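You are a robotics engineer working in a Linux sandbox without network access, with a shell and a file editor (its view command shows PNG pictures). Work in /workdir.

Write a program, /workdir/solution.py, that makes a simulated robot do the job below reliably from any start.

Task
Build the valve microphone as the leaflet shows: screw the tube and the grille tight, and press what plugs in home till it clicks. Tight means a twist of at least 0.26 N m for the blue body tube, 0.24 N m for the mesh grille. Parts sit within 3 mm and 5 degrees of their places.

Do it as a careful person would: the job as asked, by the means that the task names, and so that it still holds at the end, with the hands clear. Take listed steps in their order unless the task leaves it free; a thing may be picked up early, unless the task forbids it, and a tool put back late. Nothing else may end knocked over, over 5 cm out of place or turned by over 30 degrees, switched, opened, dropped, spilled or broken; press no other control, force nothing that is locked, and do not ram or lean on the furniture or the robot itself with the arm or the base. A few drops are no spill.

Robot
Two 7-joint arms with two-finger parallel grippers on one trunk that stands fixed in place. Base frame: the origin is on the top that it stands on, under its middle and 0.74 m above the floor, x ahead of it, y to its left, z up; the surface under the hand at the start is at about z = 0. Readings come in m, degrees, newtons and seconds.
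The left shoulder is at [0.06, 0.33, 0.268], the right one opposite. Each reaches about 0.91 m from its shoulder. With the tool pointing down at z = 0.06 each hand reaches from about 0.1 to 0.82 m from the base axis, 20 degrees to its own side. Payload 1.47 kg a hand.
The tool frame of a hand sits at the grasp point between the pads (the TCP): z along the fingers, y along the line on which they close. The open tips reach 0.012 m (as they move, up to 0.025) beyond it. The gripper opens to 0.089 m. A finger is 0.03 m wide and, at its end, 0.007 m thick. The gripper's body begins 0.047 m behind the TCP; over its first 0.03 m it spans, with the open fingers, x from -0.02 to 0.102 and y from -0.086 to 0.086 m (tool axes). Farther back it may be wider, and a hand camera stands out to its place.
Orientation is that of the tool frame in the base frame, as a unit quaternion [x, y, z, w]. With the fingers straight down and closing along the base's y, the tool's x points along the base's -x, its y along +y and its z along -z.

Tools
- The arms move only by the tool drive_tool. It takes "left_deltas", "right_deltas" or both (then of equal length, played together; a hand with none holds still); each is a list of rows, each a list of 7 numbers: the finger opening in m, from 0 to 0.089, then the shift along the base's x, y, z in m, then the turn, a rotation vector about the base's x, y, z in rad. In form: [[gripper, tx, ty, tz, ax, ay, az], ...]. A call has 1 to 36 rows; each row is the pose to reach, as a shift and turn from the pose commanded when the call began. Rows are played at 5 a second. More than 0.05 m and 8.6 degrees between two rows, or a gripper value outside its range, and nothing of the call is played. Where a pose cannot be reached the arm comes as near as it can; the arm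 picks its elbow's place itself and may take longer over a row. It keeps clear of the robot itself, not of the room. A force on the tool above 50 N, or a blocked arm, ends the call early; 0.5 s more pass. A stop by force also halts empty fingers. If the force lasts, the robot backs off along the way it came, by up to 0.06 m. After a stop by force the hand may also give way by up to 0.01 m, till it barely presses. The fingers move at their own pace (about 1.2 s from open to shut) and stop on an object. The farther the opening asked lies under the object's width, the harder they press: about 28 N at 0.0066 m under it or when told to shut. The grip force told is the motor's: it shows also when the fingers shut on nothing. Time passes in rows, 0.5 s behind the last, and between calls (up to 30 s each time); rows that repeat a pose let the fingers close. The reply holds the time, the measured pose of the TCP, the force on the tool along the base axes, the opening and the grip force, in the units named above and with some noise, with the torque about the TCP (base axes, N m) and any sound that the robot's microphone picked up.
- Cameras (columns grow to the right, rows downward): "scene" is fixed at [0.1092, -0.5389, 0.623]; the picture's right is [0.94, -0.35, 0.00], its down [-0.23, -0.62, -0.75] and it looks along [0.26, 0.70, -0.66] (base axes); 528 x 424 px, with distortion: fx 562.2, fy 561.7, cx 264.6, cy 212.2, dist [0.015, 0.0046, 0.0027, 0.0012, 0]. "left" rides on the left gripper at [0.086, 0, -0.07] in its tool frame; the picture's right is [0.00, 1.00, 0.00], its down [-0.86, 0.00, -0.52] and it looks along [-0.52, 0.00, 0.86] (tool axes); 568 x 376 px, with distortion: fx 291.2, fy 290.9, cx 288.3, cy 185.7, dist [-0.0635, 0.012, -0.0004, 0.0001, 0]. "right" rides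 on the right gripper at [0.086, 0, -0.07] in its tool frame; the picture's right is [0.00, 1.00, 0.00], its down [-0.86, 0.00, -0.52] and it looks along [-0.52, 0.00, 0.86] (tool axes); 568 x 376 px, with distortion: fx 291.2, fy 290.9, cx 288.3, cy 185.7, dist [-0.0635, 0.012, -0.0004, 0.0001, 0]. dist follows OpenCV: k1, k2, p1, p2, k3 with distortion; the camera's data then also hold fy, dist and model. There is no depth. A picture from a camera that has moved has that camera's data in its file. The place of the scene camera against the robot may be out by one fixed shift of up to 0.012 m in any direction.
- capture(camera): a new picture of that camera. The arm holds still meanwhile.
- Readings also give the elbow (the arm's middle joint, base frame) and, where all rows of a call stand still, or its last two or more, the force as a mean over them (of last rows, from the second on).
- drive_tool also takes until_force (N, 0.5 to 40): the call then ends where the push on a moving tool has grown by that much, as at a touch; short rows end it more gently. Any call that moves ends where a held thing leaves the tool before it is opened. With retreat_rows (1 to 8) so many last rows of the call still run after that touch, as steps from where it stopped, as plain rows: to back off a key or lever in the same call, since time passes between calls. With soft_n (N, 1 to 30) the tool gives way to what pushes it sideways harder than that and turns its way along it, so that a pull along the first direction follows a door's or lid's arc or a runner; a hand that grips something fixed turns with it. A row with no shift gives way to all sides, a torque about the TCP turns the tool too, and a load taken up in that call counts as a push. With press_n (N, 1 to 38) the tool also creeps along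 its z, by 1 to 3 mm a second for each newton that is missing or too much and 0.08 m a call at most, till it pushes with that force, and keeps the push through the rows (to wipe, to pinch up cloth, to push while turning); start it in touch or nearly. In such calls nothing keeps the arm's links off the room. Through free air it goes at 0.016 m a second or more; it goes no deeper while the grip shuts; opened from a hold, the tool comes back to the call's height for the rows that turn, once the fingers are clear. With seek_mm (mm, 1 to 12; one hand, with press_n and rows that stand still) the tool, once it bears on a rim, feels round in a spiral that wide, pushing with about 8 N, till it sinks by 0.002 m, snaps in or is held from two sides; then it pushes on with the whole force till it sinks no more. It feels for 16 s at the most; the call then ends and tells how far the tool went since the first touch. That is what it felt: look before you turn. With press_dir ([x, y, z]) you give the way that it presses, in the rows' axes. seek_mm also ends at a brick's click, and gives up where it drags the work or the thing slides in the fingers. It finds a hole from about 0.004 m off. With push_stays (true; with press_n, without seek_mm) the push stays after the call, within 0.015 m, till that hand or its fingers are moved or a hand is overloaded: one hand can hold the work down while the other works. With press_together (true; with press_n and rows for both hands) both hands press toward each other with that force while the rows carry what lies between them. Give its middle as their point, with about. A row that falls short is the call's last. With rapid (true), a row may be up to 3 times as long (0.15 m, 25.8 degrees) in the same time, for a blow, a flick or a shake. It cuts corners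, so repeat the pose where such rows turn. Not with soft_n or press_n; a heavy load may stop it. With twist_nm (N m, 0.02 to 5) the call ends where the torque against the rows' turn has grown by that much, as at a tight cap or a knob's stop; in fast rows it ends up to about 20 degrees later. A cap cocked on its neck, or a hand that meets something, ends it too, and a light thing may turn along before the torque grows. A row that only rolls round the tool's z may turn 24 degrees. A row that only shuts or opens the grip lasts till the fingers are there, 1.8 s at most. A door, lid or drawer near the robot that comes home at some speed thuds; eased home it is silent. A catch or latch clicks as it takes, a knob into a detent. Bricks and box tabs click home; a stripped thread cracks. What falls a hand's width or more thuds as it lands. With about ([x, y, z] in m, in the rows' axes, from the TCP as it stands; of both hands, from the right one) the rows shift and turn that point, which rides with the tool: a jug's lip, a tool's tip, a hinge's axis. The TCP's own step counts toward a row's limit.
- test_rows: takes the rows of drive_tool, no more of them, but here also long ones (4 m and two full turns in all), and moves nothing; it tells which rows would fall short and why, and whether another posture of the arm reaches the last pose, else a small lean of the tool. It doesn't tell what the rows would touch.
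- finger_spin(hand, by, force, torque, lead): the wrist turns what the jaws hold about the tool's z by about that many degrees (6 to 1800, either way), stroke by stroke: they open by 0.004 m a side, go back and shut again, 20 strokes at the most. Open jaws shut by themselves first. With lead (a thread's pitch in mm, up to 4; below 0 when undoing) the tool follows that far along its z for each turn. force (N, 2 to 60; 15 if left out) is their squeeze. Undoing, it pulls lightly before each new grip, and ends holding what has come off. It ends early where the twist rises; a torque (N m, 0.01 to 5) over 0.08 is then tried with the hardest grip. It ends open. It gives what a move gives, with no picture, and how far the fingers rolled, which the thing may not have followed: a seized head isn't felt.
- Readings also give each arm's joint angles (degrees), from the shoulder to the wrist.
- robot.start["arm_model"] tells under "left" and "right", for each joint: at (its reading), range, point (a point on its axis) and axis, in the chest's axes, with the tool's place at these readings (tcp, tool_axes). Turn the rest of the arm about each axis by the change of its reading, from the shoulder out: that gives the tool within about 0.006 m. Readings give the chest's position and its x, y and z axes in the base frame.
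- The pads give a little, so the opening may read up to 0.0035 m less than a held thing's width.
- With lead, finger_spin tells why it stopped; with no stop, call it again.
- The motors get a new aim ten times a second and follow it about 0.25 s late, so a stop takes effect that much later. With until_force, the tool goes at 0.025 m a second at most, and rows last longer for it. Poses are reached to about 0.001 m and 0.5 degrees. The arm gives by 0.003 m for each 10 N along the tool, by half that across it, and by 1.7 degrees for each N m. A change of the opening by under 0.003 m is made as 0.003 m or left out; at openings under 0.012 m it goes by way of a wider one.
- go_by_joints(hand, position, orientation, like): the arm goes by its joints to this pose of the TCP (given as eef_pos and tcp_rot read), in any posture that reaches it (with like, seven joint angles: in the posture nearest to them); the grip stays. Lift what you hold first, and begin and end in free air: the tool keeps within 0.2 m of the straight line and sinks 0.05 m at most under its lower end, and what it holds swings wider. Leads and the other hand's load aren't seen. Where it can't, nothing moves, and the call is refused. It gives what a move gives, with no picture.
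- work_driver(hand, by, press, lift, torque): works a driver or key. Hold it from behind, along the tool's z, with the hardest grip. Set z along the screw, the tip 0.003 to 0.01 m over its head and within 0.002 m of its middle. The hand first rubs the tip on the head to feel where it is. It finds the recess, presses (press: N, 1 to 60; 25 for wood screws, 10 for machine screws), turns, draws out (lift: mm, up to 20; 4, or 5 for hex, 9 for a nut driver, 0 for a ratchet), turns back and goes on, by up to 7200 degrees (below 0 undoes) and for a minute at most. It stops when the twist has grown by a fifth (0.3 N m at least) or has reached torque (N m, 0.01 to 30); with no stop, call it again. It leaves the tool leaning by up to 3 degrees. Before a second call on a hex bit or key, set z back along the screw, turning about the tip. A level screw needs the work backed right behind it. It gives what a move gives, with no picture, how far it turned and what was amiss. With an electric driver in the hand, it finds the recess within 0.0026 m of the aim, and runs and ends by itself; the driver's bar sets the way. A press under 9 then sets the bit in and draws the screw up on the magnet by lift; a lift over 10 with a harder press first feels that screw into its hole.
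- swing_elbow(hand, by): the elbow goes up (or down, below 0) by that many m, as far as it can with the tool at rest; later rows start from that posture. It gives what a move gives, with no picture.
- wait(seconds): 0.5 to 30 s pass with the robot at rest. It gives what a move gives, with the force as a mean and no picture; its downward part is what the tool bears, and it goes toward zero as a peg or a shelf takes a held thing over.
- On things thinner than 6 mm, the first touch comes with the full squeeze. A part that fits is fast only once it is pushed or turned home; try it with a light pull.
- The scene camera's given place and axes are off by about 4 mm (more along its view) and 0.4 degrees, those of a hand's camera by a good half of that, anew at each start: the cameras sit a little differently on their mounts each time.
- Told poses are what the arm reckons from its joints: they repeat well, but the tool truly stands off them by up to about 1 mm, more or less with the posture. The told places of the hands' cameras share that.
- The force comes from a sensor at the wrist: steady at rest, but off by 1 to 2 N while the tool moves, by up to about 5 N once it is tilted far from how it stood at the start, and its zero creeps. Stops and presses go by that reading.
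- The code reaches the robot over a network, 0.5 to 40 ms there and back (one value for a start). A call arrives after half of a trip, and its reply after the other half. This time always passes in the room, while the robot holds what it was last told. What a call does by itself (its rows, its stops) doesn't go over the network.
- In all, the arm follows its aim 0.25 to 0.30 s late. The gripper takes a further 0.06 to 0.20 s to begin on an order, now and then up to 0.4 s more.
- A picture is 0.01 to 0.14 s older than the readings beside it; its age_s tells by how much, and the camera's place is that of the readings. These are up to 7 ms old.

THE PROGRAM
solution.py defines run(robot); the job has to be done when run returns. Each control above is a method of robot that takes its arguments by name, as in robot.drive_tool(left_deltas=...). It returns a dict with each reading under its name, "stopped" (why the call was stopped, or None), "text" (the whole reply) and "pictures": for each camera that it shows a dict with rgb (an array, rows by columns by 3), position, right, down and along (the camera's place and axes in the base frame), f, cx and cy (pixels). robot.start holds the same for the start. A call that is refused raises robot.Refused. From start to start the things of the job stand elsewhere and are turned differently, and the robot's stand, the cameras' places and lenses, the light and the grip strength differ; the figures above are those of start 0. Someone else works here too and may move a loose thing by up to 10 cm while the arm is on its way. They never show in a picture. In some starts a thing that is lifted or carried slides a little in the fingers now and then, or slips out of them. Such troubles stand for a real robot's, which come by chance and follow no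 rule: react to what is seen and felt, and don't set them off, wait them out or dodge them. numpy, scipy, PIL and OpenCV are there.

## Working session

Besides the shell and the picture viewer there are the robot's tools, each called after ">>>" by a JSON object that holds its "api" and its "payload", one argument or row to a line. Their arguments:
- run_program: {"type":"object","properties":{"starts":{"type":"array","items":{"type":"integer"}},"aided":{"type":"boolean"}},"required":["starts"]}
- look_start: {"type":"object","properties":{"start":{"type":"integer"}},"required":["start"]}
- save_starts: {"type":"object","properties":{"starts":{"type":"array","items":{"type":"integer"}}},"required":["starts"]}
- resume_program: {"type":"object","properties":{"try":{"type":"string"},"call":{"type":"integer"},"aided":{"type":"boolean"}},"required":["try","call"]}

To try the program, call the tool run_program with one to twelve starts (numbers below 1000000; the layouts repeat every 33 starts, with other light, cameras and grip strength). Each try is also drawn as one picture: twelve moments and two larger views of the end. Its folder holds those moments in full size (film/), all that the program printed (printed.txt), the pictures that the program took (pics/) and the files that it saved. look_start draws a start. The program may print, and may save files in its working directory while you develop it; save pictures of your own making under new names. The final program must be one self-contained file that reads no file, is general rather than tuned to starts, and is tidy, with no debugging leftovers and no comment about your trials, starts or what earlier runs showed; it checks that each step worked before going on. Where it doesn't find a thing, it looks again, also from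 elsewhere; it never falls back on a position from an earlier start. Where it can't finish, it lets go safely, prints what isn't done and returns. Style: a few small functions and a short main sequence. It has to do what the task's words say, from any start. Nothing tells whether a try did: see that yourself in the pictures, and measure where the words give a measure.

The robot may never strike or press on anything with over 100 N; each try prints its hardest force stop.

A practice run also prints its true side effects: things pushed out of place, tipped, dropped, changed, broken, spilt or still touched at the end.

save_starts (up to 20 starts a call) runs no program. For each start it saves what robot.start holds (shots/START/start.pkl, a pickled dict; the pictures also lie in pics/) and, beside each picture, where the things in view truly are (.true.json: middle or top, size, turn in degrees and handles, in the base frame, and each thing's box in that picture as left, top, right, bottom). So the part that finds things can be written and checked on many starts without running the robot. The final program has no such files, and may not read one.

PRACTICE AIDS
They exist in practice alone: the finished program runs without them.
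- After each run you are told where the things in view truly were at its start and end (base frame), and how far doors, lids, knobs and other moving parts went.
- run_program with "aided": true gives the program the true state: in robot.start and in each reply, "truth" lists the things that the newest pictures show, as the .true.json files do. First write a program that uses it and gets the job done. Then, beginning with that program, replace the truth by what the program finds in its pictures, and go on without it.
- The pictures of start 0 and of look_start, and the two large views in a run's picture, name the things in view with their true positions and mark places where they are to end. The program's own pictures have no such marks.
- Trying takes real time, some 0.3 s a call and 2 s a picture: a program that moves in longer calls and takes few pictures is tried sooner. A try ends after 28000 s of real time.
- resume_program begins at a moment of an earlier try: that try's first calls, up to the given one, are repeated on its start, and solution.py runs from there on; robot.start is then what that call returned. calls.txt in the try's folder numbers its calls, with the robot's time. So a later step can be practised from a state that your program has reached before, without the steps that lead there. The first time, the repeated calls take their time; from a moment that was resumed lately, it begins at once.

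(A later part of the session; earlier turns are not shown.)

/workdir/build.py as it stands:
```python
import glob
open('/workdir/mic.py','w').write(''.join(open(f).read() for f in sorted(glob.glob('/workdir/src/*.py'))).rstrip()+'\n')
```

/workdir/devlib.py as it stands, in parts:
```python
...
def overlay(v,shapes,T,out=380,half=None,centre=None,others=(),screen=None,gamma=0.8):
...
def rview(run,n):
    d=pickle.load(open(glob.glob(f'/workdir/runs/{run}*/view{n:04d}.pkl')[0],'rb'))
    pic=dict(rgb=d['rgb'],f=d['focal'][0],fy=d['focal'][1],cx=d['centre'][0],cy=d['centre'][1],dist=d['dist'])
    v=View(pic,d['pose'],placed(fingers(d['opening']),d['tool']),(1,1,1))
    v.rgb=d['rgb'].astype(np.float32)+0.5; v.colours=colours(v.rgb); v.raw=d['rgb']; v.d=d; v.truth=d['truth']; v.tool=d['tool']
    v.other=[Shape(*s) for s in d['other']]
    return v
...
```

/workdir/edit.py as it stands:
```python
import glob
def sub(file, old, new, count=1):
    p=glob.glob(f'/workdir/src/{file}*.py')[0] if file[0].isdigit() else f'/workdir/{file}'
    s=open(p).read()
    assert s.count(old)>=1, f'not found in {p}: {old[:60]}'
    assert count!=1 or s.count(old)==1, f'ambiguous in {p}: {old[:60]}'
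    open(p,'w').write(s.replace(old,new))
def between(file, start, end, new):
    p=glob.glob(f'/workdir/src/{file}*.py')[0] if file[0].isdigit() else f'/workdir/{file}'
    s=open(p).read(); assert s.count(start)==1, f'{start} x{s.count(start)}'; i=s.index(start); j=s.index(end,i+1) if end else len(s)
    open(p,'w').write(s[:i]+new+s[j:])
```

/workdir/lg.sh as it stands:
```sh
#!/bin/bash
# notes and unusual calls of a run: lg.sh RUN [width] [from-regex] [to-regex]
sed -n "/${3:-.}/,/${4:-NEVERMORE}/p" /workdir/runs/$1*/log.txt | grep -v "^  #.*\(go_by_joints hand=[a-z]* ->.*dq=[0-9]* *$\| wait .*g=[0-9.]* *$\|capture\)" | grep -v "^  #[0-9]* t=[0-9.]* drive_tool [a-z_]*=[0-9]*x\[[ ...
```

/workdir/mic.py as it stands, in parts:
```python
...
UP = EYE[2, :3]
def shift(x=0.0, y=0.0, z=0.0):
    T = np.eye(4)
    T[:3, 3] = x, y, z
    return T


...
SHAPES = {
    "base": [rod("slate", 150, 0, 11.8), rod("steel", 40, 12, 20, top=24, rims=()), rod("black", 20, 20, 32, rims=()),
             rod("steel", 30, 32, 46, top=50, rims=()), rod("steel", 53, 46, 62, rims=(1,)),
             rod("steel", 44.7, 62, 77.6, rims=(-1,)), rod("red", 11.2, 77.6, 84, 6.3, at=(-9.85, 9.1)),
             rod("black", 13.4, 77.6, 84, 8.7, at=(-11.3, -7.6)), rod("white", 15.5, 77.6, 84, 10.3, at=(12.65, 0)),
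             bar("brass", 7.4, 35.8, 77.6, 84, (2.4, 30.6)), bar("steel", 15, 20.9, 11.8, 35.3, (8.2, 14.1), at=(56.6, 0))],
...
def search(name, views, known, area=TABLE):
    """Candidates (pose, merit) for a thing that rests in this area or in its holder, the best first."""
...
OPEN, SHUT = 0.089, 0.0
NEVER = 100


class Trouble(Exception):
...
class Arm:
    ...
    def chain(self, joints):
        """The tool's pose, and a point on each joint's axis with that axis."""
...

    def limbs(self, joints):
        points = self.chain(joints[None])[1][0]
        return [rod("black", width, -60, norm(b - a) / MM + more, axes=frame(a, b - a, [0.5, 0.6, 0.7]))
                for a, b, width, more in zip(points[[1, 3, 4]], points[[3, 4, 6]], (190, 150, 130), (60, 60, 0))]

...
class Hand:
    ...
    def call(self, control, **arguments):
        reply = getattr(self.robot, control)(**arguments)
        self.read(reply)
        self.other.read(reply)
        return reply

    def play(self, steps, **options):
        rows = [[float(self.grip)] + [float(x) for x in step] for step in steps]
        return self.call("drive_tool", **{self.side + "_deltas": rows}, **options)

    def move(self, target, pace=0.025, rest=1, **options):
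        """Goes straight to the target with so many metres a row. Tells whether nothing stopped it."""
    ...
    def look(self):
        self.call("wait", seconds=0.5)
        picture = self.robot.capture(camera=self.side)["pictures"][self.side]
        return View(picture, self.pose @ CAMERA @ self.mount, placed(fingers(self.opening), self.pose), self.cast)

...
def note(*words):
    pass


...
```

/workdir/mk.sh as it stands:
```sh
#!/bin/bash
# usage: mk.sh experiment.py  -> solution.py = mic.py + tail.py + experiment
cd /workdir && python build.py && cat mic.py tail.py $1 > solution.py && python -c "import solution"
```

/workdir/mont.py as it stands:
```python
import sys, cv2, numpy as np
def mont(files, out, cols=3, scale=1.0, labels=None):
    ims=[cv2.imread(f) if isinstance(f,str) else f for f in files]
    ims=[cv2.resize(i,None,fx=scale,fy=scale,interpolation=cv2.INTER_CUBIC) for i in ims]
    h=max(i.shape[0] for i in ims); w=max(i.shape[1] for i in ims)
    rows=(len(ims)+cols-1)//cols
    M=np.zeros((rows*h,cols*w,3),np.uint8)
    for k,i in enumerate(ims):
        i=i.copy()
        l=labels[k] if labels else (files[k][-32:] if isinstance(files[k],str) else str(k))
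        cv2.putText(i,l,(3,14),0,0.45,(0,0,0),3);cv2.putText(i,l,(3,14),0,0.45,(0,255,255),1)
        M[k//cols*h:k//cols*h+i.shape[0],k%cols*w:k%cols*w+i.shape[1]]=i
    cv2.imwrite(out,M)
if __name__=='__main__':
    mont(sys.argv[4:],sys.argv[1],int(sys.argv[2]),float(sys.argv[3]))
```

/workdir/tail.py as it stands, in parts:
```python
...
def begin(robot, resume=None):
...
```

```bash
cd /workdir && for s in 0 5 7; do echo "--- $s"; ./lg.sh 016_start$s 250 | grep "snap\|^left\|TROUBLE\|REFUSED\|^seen circ\|stopped\|thud" | sed 's/F=.*w=/w=/' | cut -c1-200 | head -32; done; grep -A3 "^  #600 " runs/016_start1/log.txt | head -1 | cut -c200-
```

```text
--- 0
  #107 t=186.4 right press_n=16 -> p=[219.6 172.6 120.9] w=13.9 g=27.8 heard: snap
left transformer c=[218.3 171.4  90.5] tilt=0.1 TRUE [219. 172.  92.] tilt=0 yaw=-156.0
left capacitor c=[225.1 186.3  97.8] tilt=0.2 TRUE [225. 187. 100.] tilt=0 yaw=-103.0
TROUBLE no hand reaches the valve
  #286 t=469.8 left press_n=8 seek_mm=3 -> p=[250.8 167.3 131.7] w=15.6 g=27.7 the left tool went since the first touch: [-0.0007, -0.0012, 0.0002] | stopped in row 10 (left hand): it sank and bears a
  #290 t=478.4 left press_n=20 -> p=[251.9 167.1 130.3] w=15.6 g=27.8 heard: snap
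left valve c=[243.7 172.7 103.6] tilt=0.2 TRUE [244. 173. 105.] tilt=0 yaw=-164.0
seen circuit board 0.83 c=[343.9 529.6  11.3] tilt=96.7 c=[343.  531.9  11. ] tilt=96.0 TRUE [343. 532.  11.] tilt=96 yaw=-149.0
seen circuit board 0.79 c=[344.  529.8  10.9] tilt=96.6 c=[343.9 529.6  11.3] tilt=96.7 TRUE [343. 532.  11.] tilt=96 yaw=-149.0
TROUBLE the fingers did not close on the circuit board as they should
  #317 t=514.9 go_by_joints hand=left -> p=[347.6 539.6  61.6] w=0.0 g=22.5 q=[ -35.   -0.   -4.  148.   10.   37. -106.] dq=12 stopped (left hand): the held thing left the tool; the commanded pose is
seen circuit board 0.79 c=[335.8 530.6  11.6] tilt=98.0 c=[337.8 529.4  13.1] tilt=101.0 TRUE [338. 529.  11.] tilt=96 yaw=-150.0
seen circuit board 0.57 c=[335.8 530.6  11.7] tilt=98.0 c=[335.8 530.6  11.6] tilt=98.0 TRUE [379. 590.   4.] tilt=86 yaw=-166.0
TROUBLE the fingers did not close on the circuit board as they should
TROUBLE no hand reaches the circuit board
--- 5
  #117 t=190.6 right press_n=8 seek_mm=3 -> p=[258.4 -12.7 122.5] w=13.6 g=27.7 the right tool went since the first touch: [0.0014, -0.0011, -0.0005] | stopped in row 10 (right hand): it sank and bear
  #120 t=197.1 right press_n=16 -> p=[258.5 -11.2 120.8] w=13.6 g=27.8 heard: snap
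left transformer c=[256.1 -13.   90.6] tilt=0.3 TRUE [257. -12.  92.] tilt=0 yaw=-142.0
  #180 REFUSED go_by_joints {'hand': 'right'}: it found no way there; nothing moved
  #210 t=335.4 right press_n=12 -> p=[251.2   5.1 133.6] w=10.8 g=27.8 heard: snap
left capacitor c=[248.6   2.7  97.5] tilt=0.1 TRUE [250.   3.  99.] tilt=0 yaw=-150.0
TROUBLE the valve has moved
  #303 REFUSED go_by_joints {'hand': 'right'}: it found no way there; nothing moved
  #356 t=571.4 left press_n=8 seek_mm=3 -> p=[273.1   8.7 134.4] w=15.6 g=28.3 the left tool went since the first touch: [0.0005, 0.002, -0.0002] | stopped in row 10 (left hand): it sank and bears aga
left valve c=[273.3   6.7 105.2] tilt=0.1 TRUE [273.   6. 107.] tilt=0 yaw=141.0
seen circuit board 0.78 c=[265.3 175.4  13.1] tilt=86.3 c=[266.6 175.2  14. ] tilt=86.6 TRUE [265. 176.  13.] tilt=86 yaw=-26.0
seen circuit board 0.74 c=[265.4 175.5  13.2] tilt=86.2 c=[265.3 175.4  13.1] tilt=86.3 TRUE [265. 176.  13.] tilt=86 yaw=-26.0
TROUBLE the fingers did not close on the circuit board as they should
seen circuit board 0.37 c=[ 328.6 -498.8    4.2] tilt=86.3 c=[ 328.4 -499.5    4.3] tilt=86.3 TRUE [ 293. -493.    4.] tilt=86 yaw=-99.0
TROUBLE the circuit board has moved
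seen circuit board 0.74 c=[ 292.8 -493.     3.8] tilt=86.1 c=[ 292.6 -492.4    3.6] tilt=86.1 TRUE [ 293. -493.    4.] tilt=86 yaw=-99.0
seen circuit board 0.70 c=[ 292.6 -492.9    3.6] tilt=86.2 c=[ 292.8 -493.     3.8] tilt=86.1 TRUE [ 293. -493.    4.] tilt=86 yaw=-99.0
  #529 REFUSED go_by_joints {'hand': 'right'}: it found no way there; nothing moved
  #529 REFUSED go_by_joints {'hand': 'right'}: it found no way there; nothing moved
  #530 REFUSED go_by_joints {'hand': 'right'}: it found no way there; nothing moved
  #531 REFUSED go_by_joints {'hand': 'right'}: it found no way there; nothing moved
TROUBLE the right arm found no way
  #532 t=855.9 right_deltas=3x[40.  0.  0.  0.  0.  0.  0.] -> p=[567.5 -32.2 598.3] w=40.0 g=0.0 heard: thud
--- 7
  #118 t=205.9 right press_n=16 -> p=[322.3 -52.8 120.3] w=13.7 g=27.6 heard: snap
left transformer c=[323.4 -51.1  90.6] tilt=0.1 TRUE [325. -50.  92.] tilt=0 yaw=-59.0
  #206 t=337.3 left press_n=16 -> p=[307.  -46.3 131.3] w=10.8 g=27.8 heard: snap
left capacitor c=[307.2 -46.8  96.8] tilt=0.2 TRUE [308. -48.  99.] tilt=0 yaw=139.0
  #261 t=413.8 right press_n=8 seek_mm=3 -> p=[316.9 -24.5 132.1] w=15.7 g=27.5 the right tool went since the first touch: [-0.0012, 0.0008, 0.0] | stopped in row 10 (right hand): it sank and bears ag
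left valve c=[317.4 -26.8 103.5] tilt=0.1 TRUE [319. -25. 107.] tilt=0 yaw=-110.0
seen circuit board 0.77 c=[398.6 219.7   9.3] tilt=89.5 c=[398.9 220.1   9.5] tilt=90.0 TRUE [399. 220.  10.] tilt=90 yaw=102.0
seen circuit board 0.70 c=[398.6 220.1   9.4] tilt=90.1 c=[398.6 219.7   9.3] tilt=89.5 TRUE [399. 220.  10.] tilt=90 yaw=102.0
TROUBLE the fingers did not close on the circuit board as they should
  #295 t=462.0 go_by_joints hand=left -> p=[402.5 218.5  47.2] w=0.0 g=22.3 q=[  19.    1.   -0.  151.   -1.   29. -151.] dq=18 stopped (left hand): the held thing left the tool; the commanded pose is
seen circuit board 0.74 c=[396.2 217.4  10.8] tilt=89.4 c=[398.1 217.1  13. ] tilt=93.4 TRUE [399. 220.  10.] tilt=90 yaw=102.0
seen circuit board 0.76 c=[396.3 217.5  11.5] tilt=88.1 c=[396.2 217.4  10.8] tilt=89.4 TRUE [399. 220.  10.] tilt=90 yaw=102.0
TROUBLE the fingers did not close on the circuit board as they should
  #352 t=561.4 go_by_joints hand=left -> p=[404.9 220.7  46.8] w=0.0 g=22.6 q=[  21.    1.   -3.  152.   -6.   27. -143.] dq=24 stopped (left hand): the held thing left the tool; the commanded pose is
seen circuit board 0.74 c=[396.7 213.9  11.3] tilt=89.0 c=[398.  213.7  13.8] tilt=95.8 TRUE [399. 221.  10.] tilt=90 yaw=101.0
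seen circuit board 0.73 c=[396.6 214.1  11.7] tilt=88.4 c=[396.7 213.9  11.3] tilt=89.0 TRUE [399. 221.  10.] tilt=90 yaw=101.0
TROUBLE the fingers did not close on the circuit board as they should
 as was asked; the commanded pose is now the measured one | fingers rolled: 40.0 | strokes: 1
```

```bash
cd /workdir && for s in 0 1 5 7; do echo "--- $s"; grep -B6 "TROUBLE the fingers did not close on the circ\|in hand circuit board 0.[0-9]* c=[^]]*\] tilt=[89]" runs/016_start$s/log.txt | grep "choices\|until_force\|3x\[0" | sed 's/np.float64//g; s/M=\[[^]]*\]//' | cut -c1-230; done
```

```text
--- 0
choices circuit board ('left', (2.06), 1.6, (30, -90))
  #315 t=511.8 drive_tool left_deltas=11x[ 42.     0.16  -2.69 -19.63  -0.21   0.05   0.07] until_force=5 -> p=[341.3 537.3  33.9] F=[0.  0.2 0.6]  w=41.5 g=0.0 
  #316 t=513.8 drive_tool left_deltas=3x[0. 0. 0. 0. 0. 0. 0.] -> p=[341.8 537.4  35.5] F=[ 0.43 -0.19  4.66]  w=0.0 g=22.0 
choices circuit board ('left', (1.83), 1.25, (30, 90))
  #374 t=617.5 drive_tool left_deltas=12x[ 42.     0.69  -2.54 -19.97   0.12  -0.09   0.29] until_force=5 -> p=[336.1 531.8  33.8] F=[0.2 0.8 1.7]  w=41.5 g=0.0 
  #375 t=619.5 drive_tool left_deltas=3x[0. 0. 0. 0. 0. 0. 0.] -> p=[333.7 531.2  35. ] F=[-4.36 -1.67  7.81]  w=0.0 g=19.6 
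--- 1
choices circuit board ('left', (1.73), 1.33, (30, 90))
  #330 t=515.1 drive_tool left_deltas=11x[ 42.     0.23   3.22 -19.54   0.12  -0.19   0.02] until_force=5 -> p=[339.7 169.   31.5] F=[-0.1 -0.2  0.6]  w=42.0 g=0.1 stopped in row 11 (left hand): the force on the tool changed by as
  #332 t=518.3 drive_tool left_deltas=3x[0. 0. 0. 0. 0. 0. 0.] -> p=[340.4 168.7  34.5] F=[-0.24  0.1   2.69]  w=0.0 g=21.5 
  #386 t=615.4 drive_tool left_deltas=11x[ 42.     0.21   3.39 -19.65  -0.17   0.07  -0.09] until_force=5 -> p=[340.5 166.6  29.9] F=[-0.8 -0.3  0.9]  w=41.6 g=0.1 
  #387 t=617.0 drive_tool left_deltas=3x[0. 0. 0. 0. 0. 0. 0.] -> p=[341.9 166.8  31.7] F=[-0.17  2.45  5.36]  w=30.0 g=28.6 
--- 5
  #389 t=617.5 drive_tool left_deltas=12x[ 42.     1.37   2.21 -20.37  -0.31  -0.11   0.  ] until_force=5 -> p=[264.3 171.8  34.8] F=[-1.4 -0.9  3. ]  w=41.6 g=0.1 
  #390 t=619.3 drive_tool left_deltas=3x[0. 0. 0. 0. 0. 0. 0.] -> p=[264.2 171.9  36. ] F=[-0.26  0.14  3.94]  w=30.0 g=28.1 
  #408 t=642.8 drive_tool right_deltas=9x[ 34.    -5.54   9.81 -10.43   0.29   0.21  -0.1 ] until_force=5 -> p=[319.4  81.9 129.3] F=[ 0.2 -0.3  0.8]  w=34.0 g=0.1 
  #409 t=644.5 drive_tool right_deltas=3x[0. 0. 0. 0. 0. 0. 0.] -> p=[319.5  81.9 129.3] F=[ 0.2  -0.28  0.68]  w=30.0 g=27.7 
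  #520 t=837.5 drive_tool right_deltas=11x[ 42.    -0.78   0.62 -19.41   0.12  -0.1    0.18] until_force=5 -> p=[ 289.5 -492.2   25.8] F=[ 0.4  0.3 -0.1]  w=42.0 g=0.0 
  #521 t=839.0 drive_tool right_deltas=3x[0. 0. 0. 0. 0. 0. 0.] -> p=[ 289.7 -492.3   26.3] F=[0.54 0.22 0.35]  w=30.0 g=27.6 
--- 7
choices circuit board ('left', (2.02), 1.6, (30, -90))
  #293 t=458.9 drive_tool left_deltas=11x[ 42.     0.16  -0.48 -19.69   0.11  -0.11  -0.27] until_force=5 -> p=[403.7 220.6  33.2] F=[0.5 0.3 0.5]  w=41.6 g=0.0 
  #294 t=460.9 drive_tool left_deltas=3x[0. 0. 0. 0. 0. 0. 0.] -> p=[404.6 220.9  34.8] F=[0.16 1.85 4.25]  w=0.0 g=22.2 
choices circuit board ('left', (1.78), 1.33, (30, -90))
  #350 t=558.4 drive_tool left_deltas=11x[ 42.     0.22   1.32 -19.91  -0.11   0.16  -0.25] until_force=5 -> p=[399.9 217.7  34.8] F=[ 0.3 -0.1  0.4]  w=41.9 g=0.0 
  #351 t=560.3 drive_tool left_deltas=3x[0. 0. 0. 0. 0. 0. 0.] -> p=[400.1 217.5  35.2] F=[ 0.32 -0.49  2.21]  w=0.0 g=22.2 
choices circuit board ('left', (2.04), 1.6, (30, -90))
  #406 t=655.8 drive_tool left_deltas=12x[ 42.     0.98   2.6  -20.01  -0.03   0.22   0.28] until_force=5 -> p=[401.2 214.6  35.1] F=[ 0.8 -0.2  0.2]  w=41.6 g=0.0 
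  #407 t=657.8 drive_tool left_deltas=3x[0. 0. 0. 0. 0. 0. 0.] -> p=[401.6 214.1  35.4] F=[ 0.5  -0.57  1.13]  w=0.0 g=21.5 
```

```bash
cd /workdir && export OMP_NUM_THREADS=1 OPENBLAS_NUM_THREADS=1 && cat >> devlib.py <<'E'
import re
def view_numbers(run,pattern):
    """numbers of the views taken just before notes that match"""
    out=[];last=[]
    for l in open(glob.glob(f'/workdir/runs/{run}*/log.txt')[0]):
        m=re.match(r'  #(\d+) capture',l)
        if m: last=(last+[int(m.group(1))])[-3:]
        elif re.search(pattern,l): out.append((list(last),l.strip()))
    return out
E
cat > t29.py <<'E'
from devlib import *
ims=[];lab=[]
for s in (0,1,5,7):
    for ns,l in view_numbers(f'016_start{s}','^seen circ')[1::2][:2]:
        v=rview(f'016_start{s}',ns[-1]); T=v.d['places']['circuit board']
        ims.append(overlay(v,SHAPES['circuit board'],T,300,110,T[:3,3]+T[:3,2]*0.05)); lab.append(f'{s} {ns[-1]}')
mont(ims,'v/a.png',4,1,lab)
E
python t29.py
```

```text
(no output)
```

View /workdir/v/a.png

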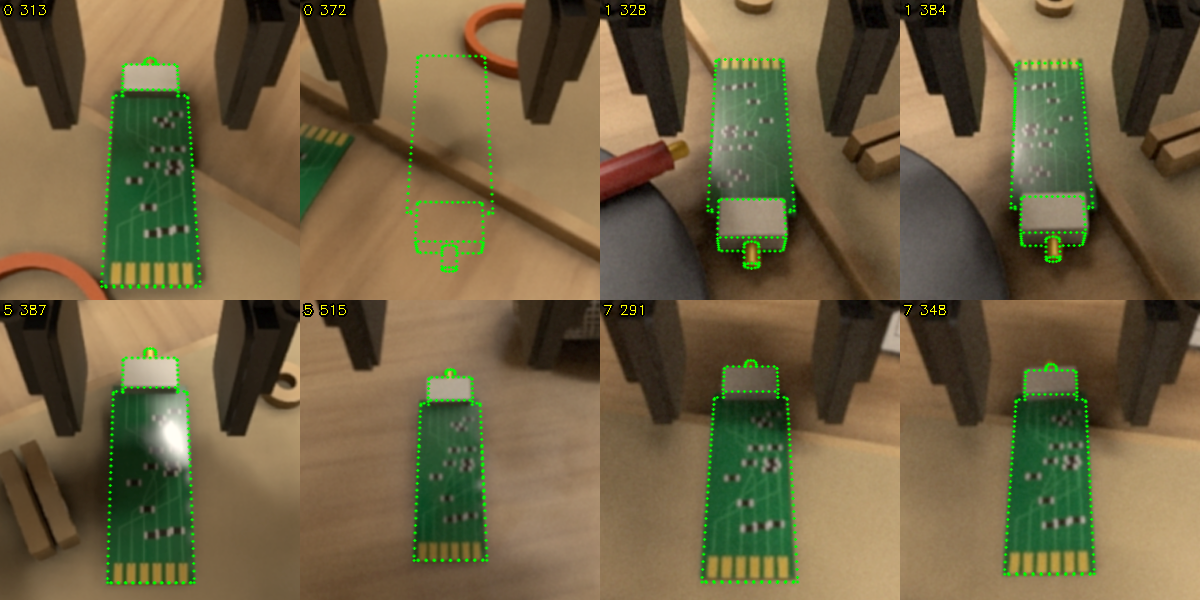

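```bash
cd /workdir && for s in 0 5 7; do echo "--- $s"; ./lg.sh 016_start$s 400 | grep -B2 -A9 "seek_mm" | grep "press_n\|^pressed\|^relate" | sed 's/t=[0-9.]* //; s/g=[0-9.]* //' | awk '/^relate/{print substr($0,1,45), substr($0,index($0,"c=["));next}{print}' | cut -c1-330 | awk -v s=$s '{a[NR]=$0} /^pressed/{ if ($2=="valve" || (s==0 && $2=="capacitor")) for(i=last+1;i<=NR;i++) print a[i]; last=NR}'; done
```

```text
--- 0
relate capacitor [0.59 0.57 0.81 0.59] [-0.09 c=[224.8 187.  109.2] tilTRUE [225. 188. 110.] tilt=1 yaw=-99.0
  #187 right press_n=8 seek_mm=3 -> p=[224.8 190.9 134. ] F=[-0.43 -0.07  7.74] M=[-0.24 -0.04  0.01] w=10.9 the right tool went since the first touch: [-0.001, 0.0021, -0.0019]
  #188 right press_n=8 -> p=[224.8 191.  134. ] F=[ 1.36 -2.64  8.01] M=[-0.23 -0.08  0.01] w=10.9 
  #189 right press_n=12 -> p=[224.7 192.4 133.4] F=[ 0.96 -2.37 10.84] M=[-0.2  -0.03  0.  ] w=10.9 
  #190 right press_n=16 -> p=[224.7 194.3 131.9] F=[ 0.84 -1.45 14.51] M=[-0.18 -0.03  0.01] w=10.9 
  #191 right press_n=20 -> p=[224.7 195.6 131.4] F=[ 0.34 -0.72 18.85] M=[-0.1  -0.06  0.01] w=10.9 
  #192 right press_n=25 -> p=[224.8 198.1 129.8] F=[ 0.03  0.51 23.33] M=[-0.12  0.03  0.01] w=10.9 
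  #193 right press_n=30 -> p=[224.9 200.4 128.1] F=[-0.12  1.42 28.32] M=[-0.15 -0.01  0.01] w=10.9 
pressed capacitor c=[224.9 199.5  91.7] tilTRUE [225. 195.  98.] tilt=24 yaw=-98.0
relate valve [0.43 0.62 0.59 0.63] [-0.3   0. c=[243.5 172.4 114.9] tilTRUE [244. 172. 116.] tilt=0 yaw=-165.0
  #286 left press_n=8 seek_mm=3 -> p=[250.8 167.3 131.7] F=[-1.19  1.79  7.8 ] M=[-0.01  0.01 -0.01] w=15.6 the left tool went since the first touch: [-0.0007, -0.0012, 0.0002] | stopped in row 10 (left hand): it sank and bears again, or is held from two sides; the commanded pose is now the measured one
  #287 left press_n=8 -> p=[251.3 167.3 131.5] F=[-1.49  2.37  7.28] M=[ 0.04  0.09 -0.01] w=15.6 
  #288 left press_n=12 -> p=[251.6 167.1 131.5] F=[-2.96  3.51 11.81] M=[0.09 0.24 0.  ] w=15.6 
  #289 left press_n=16 -> p=[251.5 167.  131.4] F=[-2.87  4.17 15.62] M=[ 0.21  0.23 -0.03] w=15.6 
  #290 left press_n=20 -> p=[251.9 167.1 130.3] F=[-3.78  5.09 18.92] M=[0.22 0.24 0.08] w=15.6 heard: snap
pressed valve c=[244.9 171.5 104. ] tilTRUE [245. 172. 105.] tilt=3 yaw=-164.0
--- 5
relate valve [0.52 0.67 0.41 0.65] [-0.62  0. c=[272.6   6.  118.6] tilTRUE [273.   6. 118.] tilt=1 yaw=143.0
  #356 left press_n=8 seek_mm=3 -> p=[273.1   8.7 134.4] F=[1.06 0.8  7.79] M=[0.02 0.01 0.  ] w=15.6 the left tool went since the first touch: [0.0005, 0.002, -0.0002] | stopped in row 10 (left hand): it sank and bears again, or is held from two sides; the commanded pose is now the measured one
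  #357 left press_n=8 -> p=[273.6   8.3 134.3] F=[-1.99  0.8   7.35] M=[ 0.09  0.11 -0.01] w=15.6 
  #358 left press_n=12 -> p=[273.3   8.1 134.2] F=[-2.88  2.43 11.21] M=[ 0.16  0.08 -0.01] w=15.6 
  #359 left press_n=16 -> p=[273.8   7.9 133.9] F=[-3.68  2.69 15.46] M=[ 0.2   0.13 -0.01] w=15.6 
  #360 left press_n=20 -> p=[275.3   7.5 132.9] F=[-3.03  3.87 19.14] M=[ 0.21  0.15 -0.02] w=15.6 
  #361 left press_n=25 -> p=[275.6   6.9 132.3] F=[-3.    5.39 23.89] M=[ 0.29  0.08 -0.02] w=15.6 
  #362 left press_n=30 -> p=[276.9   6.2 131.4] F=[-2.38  7.11 29.13] M=[ 0.35 -0.02 -0.03] w=15.6 
pressed valve c=[278.    4.9 104.1] tilTRUE [278.   5. 105.] tilt=10 yaw=142.0
--- 7
relate valve [0.45 0.45 0.54 0.57] [-0.26 -0. c=[316.9 -27.3 114.7] tilTRUE [318. -26. 116.] tilt=1 yaw=-138.0
  #261 right press_n=8 seek_mm=3 -> p=[316.9 -24.5 132.1] F=[-1.22 -1.92  7.92] M=[ 0.05 -0.13  0.  ] w=15.7 the right tool went since the first touch: [-0.0012, 0.0008, 0.0] | stopped in row 10 (right hand): it sank and bears again, or is held from two sides; the commanded pose is now the measured one
  #262 right press_n=8 -> p=[317.3 -24.3 131.9] F=[-1.18 -3.05  7.4 ] M=[ 0.   -0.02  0.  ] w=15.7 
  #263 right press_n=12 -> p=[317.4 -24.1 131.7] F=[-1.89 -3.97 11.61] M=[-0.01 -0.01  0.  ] w=15.7 
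  #264 right press_n=16 -> p=[317.9 -23.8 131.5] F=[-3.05 -5.3  15.41] M=[-0.06  0.05  0.  ] w=15.7 
  #265 right press_n=20 -> p=[318.7 -22.8 130.9] F=[-3.66 -5.35 19.08] M=[-0.08  0.03  0.  ] w=15.7 
  #266 right press_n=25 -> p=[318.8 -22.2 129.9] F=[-3.3  -6.39 24.35] M=[-0.12 -0.01 -0.01] w=15.7 
  #267 right press_n=30 -> p=[320.1 -20.5 129.2] F=[-3.73 -5.93 28.78] M=[-0.07 -0.03  0.  ] w=15.7 
pressed valve c=[320.2 -21.8 102. ] tilTRUE [321. -21. 105.] tilt=11 yaw=-133.0
```

```bash
cd /workdir && export OMP_NUM_THREADS=1 OPENBLAS_NUM_THREADS=1 && grep "CHECKPOINT" runs/016_start5/log.txt | head -12; sed -n '354,357p' runs/016_start5/calls.txt; python - <<'E'
from edit import *
sub('50','''    def limbs(self''','''    def give(self, joints, force):
        """The shift and turn by which the tool gives way to this force on it."""
        tool, points, axes = (x[0] for x in self.chain(joints[None]))
        J = np.c_[np.cross(axes, tool[:3, 3] - points), axes].T
        return J @ (force @ J[:3] / STIFFNESS)

    def limbs(self''')
sub('50','NEVER = 100\n','NEVER = 100\nSTIFFNESS = np.array([1500, 1500, 1000, 1000, 1000, 800, 800])  # of the joints, in N m for each radian\n')
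E
cat > e4.py <<'E'


def run(robot):
    bench = begin(robot, RESUME)
    hand = next(h for h in bench.hands if h.load)
    name = hand.load
    hand.call('wait', seconds=0.5)
    note('give/10N', hand.arm.give(hand.joints, 10 * UP) * [1e3, 1e3, 1e3, 57.3, 57.3, 57.3])
    hand.move(shift(z=-0.012) @ hand.pose, 0.001, until_force=3)
    hand.call('wait', seconds=0.5)
    note('touch', name, hand.pose @ hand.held)
    for k in range(8):
        step = -hand.arm.give(hand.joints, 3 * UP) - [0, 0, 0.0007, 0, 0, 0]
        r = hand.play([step / 2, step, step, step])
        note('  tilt', np.degrees(hand.pose[:2, 2]))
        if 'heard' in r['text'] or hand.force[2] > 27:
            break
    hand.look()
    note('pressed', name, hand.pose @ hand.held)
    r = hand.play([-(k + 1) * step * s for s in (0.3, 0.6, 1, 1, 1)])
    hand.look()
    note('eased', name, hand.pose @ hand.held)
    for k in range(4):
        step = hand.arm.give(hand.joints, 2 * UP) + [0, 0, 0.0005, 0, 0, 0]
        r = hand.play([step / 2, step, step, step])
    hand.look()
    note('pulled', name, hand.pose @ hand.held)


RESUME = '/workdir/runs/016_start5/state355.pkl'
E
./mk.sh e4.py
```

```text
== CHECKPOINT 46 transformer cpu=25
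== CHECKPOINT 92 held cpu=28
== CHECKPOINT 116 presented cpu=31
== CHECKPOINT 127 capacitor cpu=31
== CHECKPOINT 180 held cpu=42
== CHECKPOINT 207 presented cpu=45
== CHECKPOINT 217 valve cpu=45
== CHECKPOINT 335 held cpu=76
== CHECKPOINT 355 presented cpu=79
== CHECKPOINT 369 circuit board cpu=79
== CHECKPOINT 574 held cpu=145
354 558.7 s drive_tool
355 559.7 s drive_tool
356 571.4 s drive_tool
357 573.5 s drive_tool
```

>>> {"api": "resume_program", "payload": {
  "try": "016_start5",
  "call": 355,
  "aided": true
}}

```text
start 5: the program ran to its end; ended at 584 s after 20 calls; force stops 0; side effects: mk valve is still touched; picture: runs/017_start5/film.png
truly, at the start (base frame, m): microphone base middle [0.263, 0.0, 0.042], turned 121.0 degrees; rubber ring middle [0.314, 0.293, 0.013], turned -123.0 degrees; brass ring middle [0.2, -0.18, 0.013], turned -90.0 degrees; copper transformer middle [0.349, 0.22, 0.016], turned 44.0 degrees; red capacitor middle [0.332, 0.173, 0.014], turned 166.0 degrees; glass valve middle [0.218, 0.314, 0.017], turned -165.0 degrees; circuit board middle [0.265, 0.176, 0.013], turned -26.0 degrees; blue body tube middle [0.32, -0.18, 0.057], turned -90.0 degrees; gold capsule middle [0.273, -0.345, 0.015], turned -15.0 degrees; mesh grille middle [0.22, -0.412, 0.03], turned -107.0 degrees; metal post middle [0.32, -0.247, 0.072], turned -90.0 degrees; pop screen middle [0.32, -0.33, 0.062], turned -90.0 degrees; microphone leaflet middle [0.495, -0.02, 0.133], turned -86.0 degrees; purple parts board middle [0.26, -0.255, 0.017], turned -90.0 degrees; beige parts board middle [0.26, 0.235, 0.011], turned -90.0 degrees; cassette case middle [0.613, -0.354, 0.026], turned -93.0 degrees
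truly, at the end (base frame, m): microphone base middle [0.263, 0.0, 0.042], turned 121.0 degrees; rubber ring middle [0.314, 0.293, 0.013], turned -123.0 degrees; brass ring middle [0.2, -0.18, 0.013], turned -90.0 degrees; copper transformer middle [0.257, -0.012, 0.092], turned -142.0 degrees; red capacitor middle [0.25, 0.003, 0.099], turned -142.0 degrees; glass valve middle [0.274, 0.006, 0.122], turned 143.0 degrees; circuit board middle [0.265, 0.176, 0.013], turned -26.0 degrees; blue body tube middle [0.32, -0.18, 0.057], turned -90.0 degrees; gold capsule middle [0.273, -0.345, 0.015], turned -15.0 degrees; mesh grille middle [0.22, -0.412, 0.03], turned -107.0 degrees; metal post middle [0.32, -0.247, 0.072], turned -90.0 degrees; microphone leaflet middle [0.498, -0.018, 0.133], turned -87.0 degrees; purple parts board middle [0.26, -0.255, 0.017], turned -90.0 degrees; beige parts board middle [0.26, 0.235, 0.011], turned -90.0 degrees; cassette case middle [0.613, -0.354, 0.026], turned -93.0 degrees; cassette case middle [0.615, -0.35, 0.009], turned -84.0 degrees
```

```bash
cd /workdir && cat runs/017_start5/log.txt | cut -c1-260 | tail -60 && cat e4.py && wc -l src/*.py
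```

```text
  #356 t=562.9 wait seconds=0.5 -> p=[324.6 -54.8 143.7] F=[-0.43  0.02  0.81] M=[-0.07 -0.07 -0.1 ] w=28.0 g=0.1 
give/10N [ 1.21 -1.73  2.47 -0.34 -0.24  0.  ]
  #357 t=564.1 drive_tool left_deltas=14x[  0.   0.   0. -12.   0.   0.   0.] until_force=3 -> p=[273.6   6.7 145.8] F=[ 0.6 -0.2  2.6] M=[0.01 0.12 0.  ] w=15.6 g=27.6 stopped in row 4 (left hand): the force on the tool changed by as much as was asked; the co
  #358 t=565.1 wait seconds=0.5 -> p=[324.6 -54.8 143.7] F=[-0.37  0.06  0.8 ] M=[-0.11 -0.1  -0.13] w=28.0 g=0.0 
touch valve c=[272.7   6.8 118.7] tilt=0.3 TRUE [273.   7. 119.] tilt=3 yaw=143.0
  #359 t=566.5 drive_tool left_deltas=4x[ 0.   -0.36  0.52 -1.44  0.1   0.07 -0.  ] -> p=[271.9   7.7 146. ] F=[ 0.54 -0.41  5.04] M=[-0.02  0.13  0.  ] w=15.6 g=27.8 
  tilt [-2.4   0.16]
  #360 t=567.9 drive_tool left_deltas=4x[ 0.   -0.36  0.52 -1.44  0.1   0.07 -0.  ] -> p=[272.9   7.5 145.6] F=[ 0.36 -0.39  6.31] M=[-0.04  0.13  0.01] w=15.6 g=27.8 
  tilt [-2.48  0.52]
  #361 t=569.3 drive_tool left_deltas=4x[ 0.   -0.36  0.52 -1.44  0.1   0.07 -0.  ] -> p=[272.9   7.3 145.4] F=[ 0.82 -0.42  9.26] M=[-0.03  0.16  0.01] w=15.6 g=27.7 
  tilt [-2.62  0.31]
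  #362 t=570.6 drive_tool left_deltas=4x[ 0.   -0.36  0.52 -1.44  0.1   0.07 -0.  ] -> p=[272.5   7.2 145.4] F=[ 1.22 -0.41 11.15] M=[-0.09  0.18  0.01] w=15.6 g=27.8 
  tilt [-2.52  0.18]
  #363 t=572.0 drive_tool left_deltas=4x[ 0.   -0.36  0.52 -1.44  0.1   0.07 -0.  ] -> p=[272.8   7.5 145.2] F=[ 1.37 -0.75 12.48] M=[-0.07  0.22  0.02] w=15.6 g=28.3 
  tilt [-2.53  0.07]
  #364 t=573.4 drive_tool left_deltas=4x[ 0.   -0.36  0.52 -1.44  0.1   0.07 -0.  ] -> p=[272.3   7.6 144.1] F=[ 1.59 -0.99 13.93] M=[-0.12  0.24  0.03] w=15.6 g=28.1 heard: snap
  tilt [-2.5   0.29]
  #365 t=574.4 wait seconds=0.5 -> p=[324.6 -54.8 143.7] F=[-0.29  0.04  0.71] M=[-0.07 -0.08 -0.12] w=28.0 g=0.0 
  #366 capture left
pressed valve c=[273.1   7.4 116.6] tilt=0.6 TRUE [273.   7. 117.] tilt=3 yaw=143.0
  #367 t=576.1 drive_tool left_deltas=5x[ 0.    2.17 -3.12  8.65 -0.61 -0.43  0.01] -> p=[272.1   7.8 144.7] F=[ 0.52 -0.34  0.58] M=[-0.01 -0.02  0.  ] w=15.6 g=28.2 
  #368 t=577.1 wait seconds=0.5 -> p=[324.6 -54.8 143.7] F=[-0.27  0.03  0.72] M=[-0.08 -0.06 -0.09] w=28.0 g=0.0 
  #369 capture left
eased valve c=[272.8   7.5 117.6] tilt=0.3 TRUE [273.   8. 118.] tilt=3 yaw=143.0
  #370 t=578.5 drive_tool left_deltas=4x[ 0.    0.24 -0.35  0.99 -0.07 -0.05  0.  ] -> p=[272.3   7.7 145.9] F=[0.25 0.28 0.16] M=[-0.04  0.01  0.  ] w=15.6 g=28.0 
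  #371 t=579.9 drive_tool left_deltas=4x[ 0.    0.24 -0.35  0.99 -0.07 -0.05  0.  ] -> p=[272.    6.8 146.9] F=[0.12 0.18 0.24] M=[-0.02  0.06  0.  ] w=15.6 g=28.3 
  #372 t=581.3 drive_tool left_deltas=4x[ 0.    0.24 -0.34  0.99 -0.07 -0.05  0.  ] -> p=[272.5   6.5 148. ] F=[ 0.16 -0.08  0.12] M=[-0.01  0.02  0.  ] w=15.6 g=27.7 
  #373 t=582.6 drive_tool left_deltas=4x[ 0.    0.24 -0.35  1.   -0.07 -0.05  0.  ] -> p=[272.5   6.7 148.9] F=[0.18 0.05 0.01] M=[-0.02  0.02  0.  ] w=15.6 g=27.7 
  #374 t=583.7 wait seconds=0.5 -> p=[324.6 -54.8 143.7] F=[-0.25  0.03  0.71] M=[-0.08 -0.07 -0.1 ] w=28.0 g=0.0 
  #375 capture left
pulled valve c=[273.4   6.5 121.6] tilt=0.2 TRUE [274.   6. 122.] tilt=2 yaw=143.0


def run(robot):
    bench = begin(robot, RESUME)
    hand = next(h for h in bench.hands if h.load)
    name = hand.load
    hand.call('wait', seconds=0.5)
    note('give/10N', hand.arm.give(hand.joints, 10 * UP) * [1e3, 1e3, 1e3, 57.3, 57.3, 57.3])
    hand.move(shift(z=-0.012) @ hand.pose, 0.001, until_force=3)
    hand.call('wait', seconds=0.5)
    note('touch', name, hand.pose @ hand.held)
    for k in range(8):
        step = -hand.arm.give(hand.joints, 3 * UP) - [0, 0, 0.0007, 0, 0, 0]
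        r = hand.play([step / 2, step, step, step])
        note('  tilt', np.degrees(hand.pose[:2, 2]))
        if 'heard' in r['text'] or hand.force[2] > 27:
            break
    hand.look()
    note('pressed', name, hand.pose @ hand.held)
    r = hand.play([-(k + 1) * step * s for s in (0.3, 0.6, 1, 1, 1)])
    hand.look()
    note('eased', name, hand.pose @ hand.held)
    for k in range(4):
        step = hand.arm.give(hand.joints, 2 * UP) + [0, 0, 0.0005, 0, 0, 0]
        r = hand.play([step / 2, step, step, step])
    hand.look()
    note('pulled', name, hand.pose @ hand.held)


RESUME = '/workdir/runs/016_start5/state355.pkl'
   12 src/00_head.py
  168 src/10_geometry.py
   29 src/15_paints.py
   59 src/20_parts.py
  217 src/30_vision.py
  152 src/40_finding.py
  184 src/50_robot.py
  103 src/55_grips.py
  168 src/60_bench.py
  166 src/70_taking.py
   69 src/80_fitting.py
 1327 total
```

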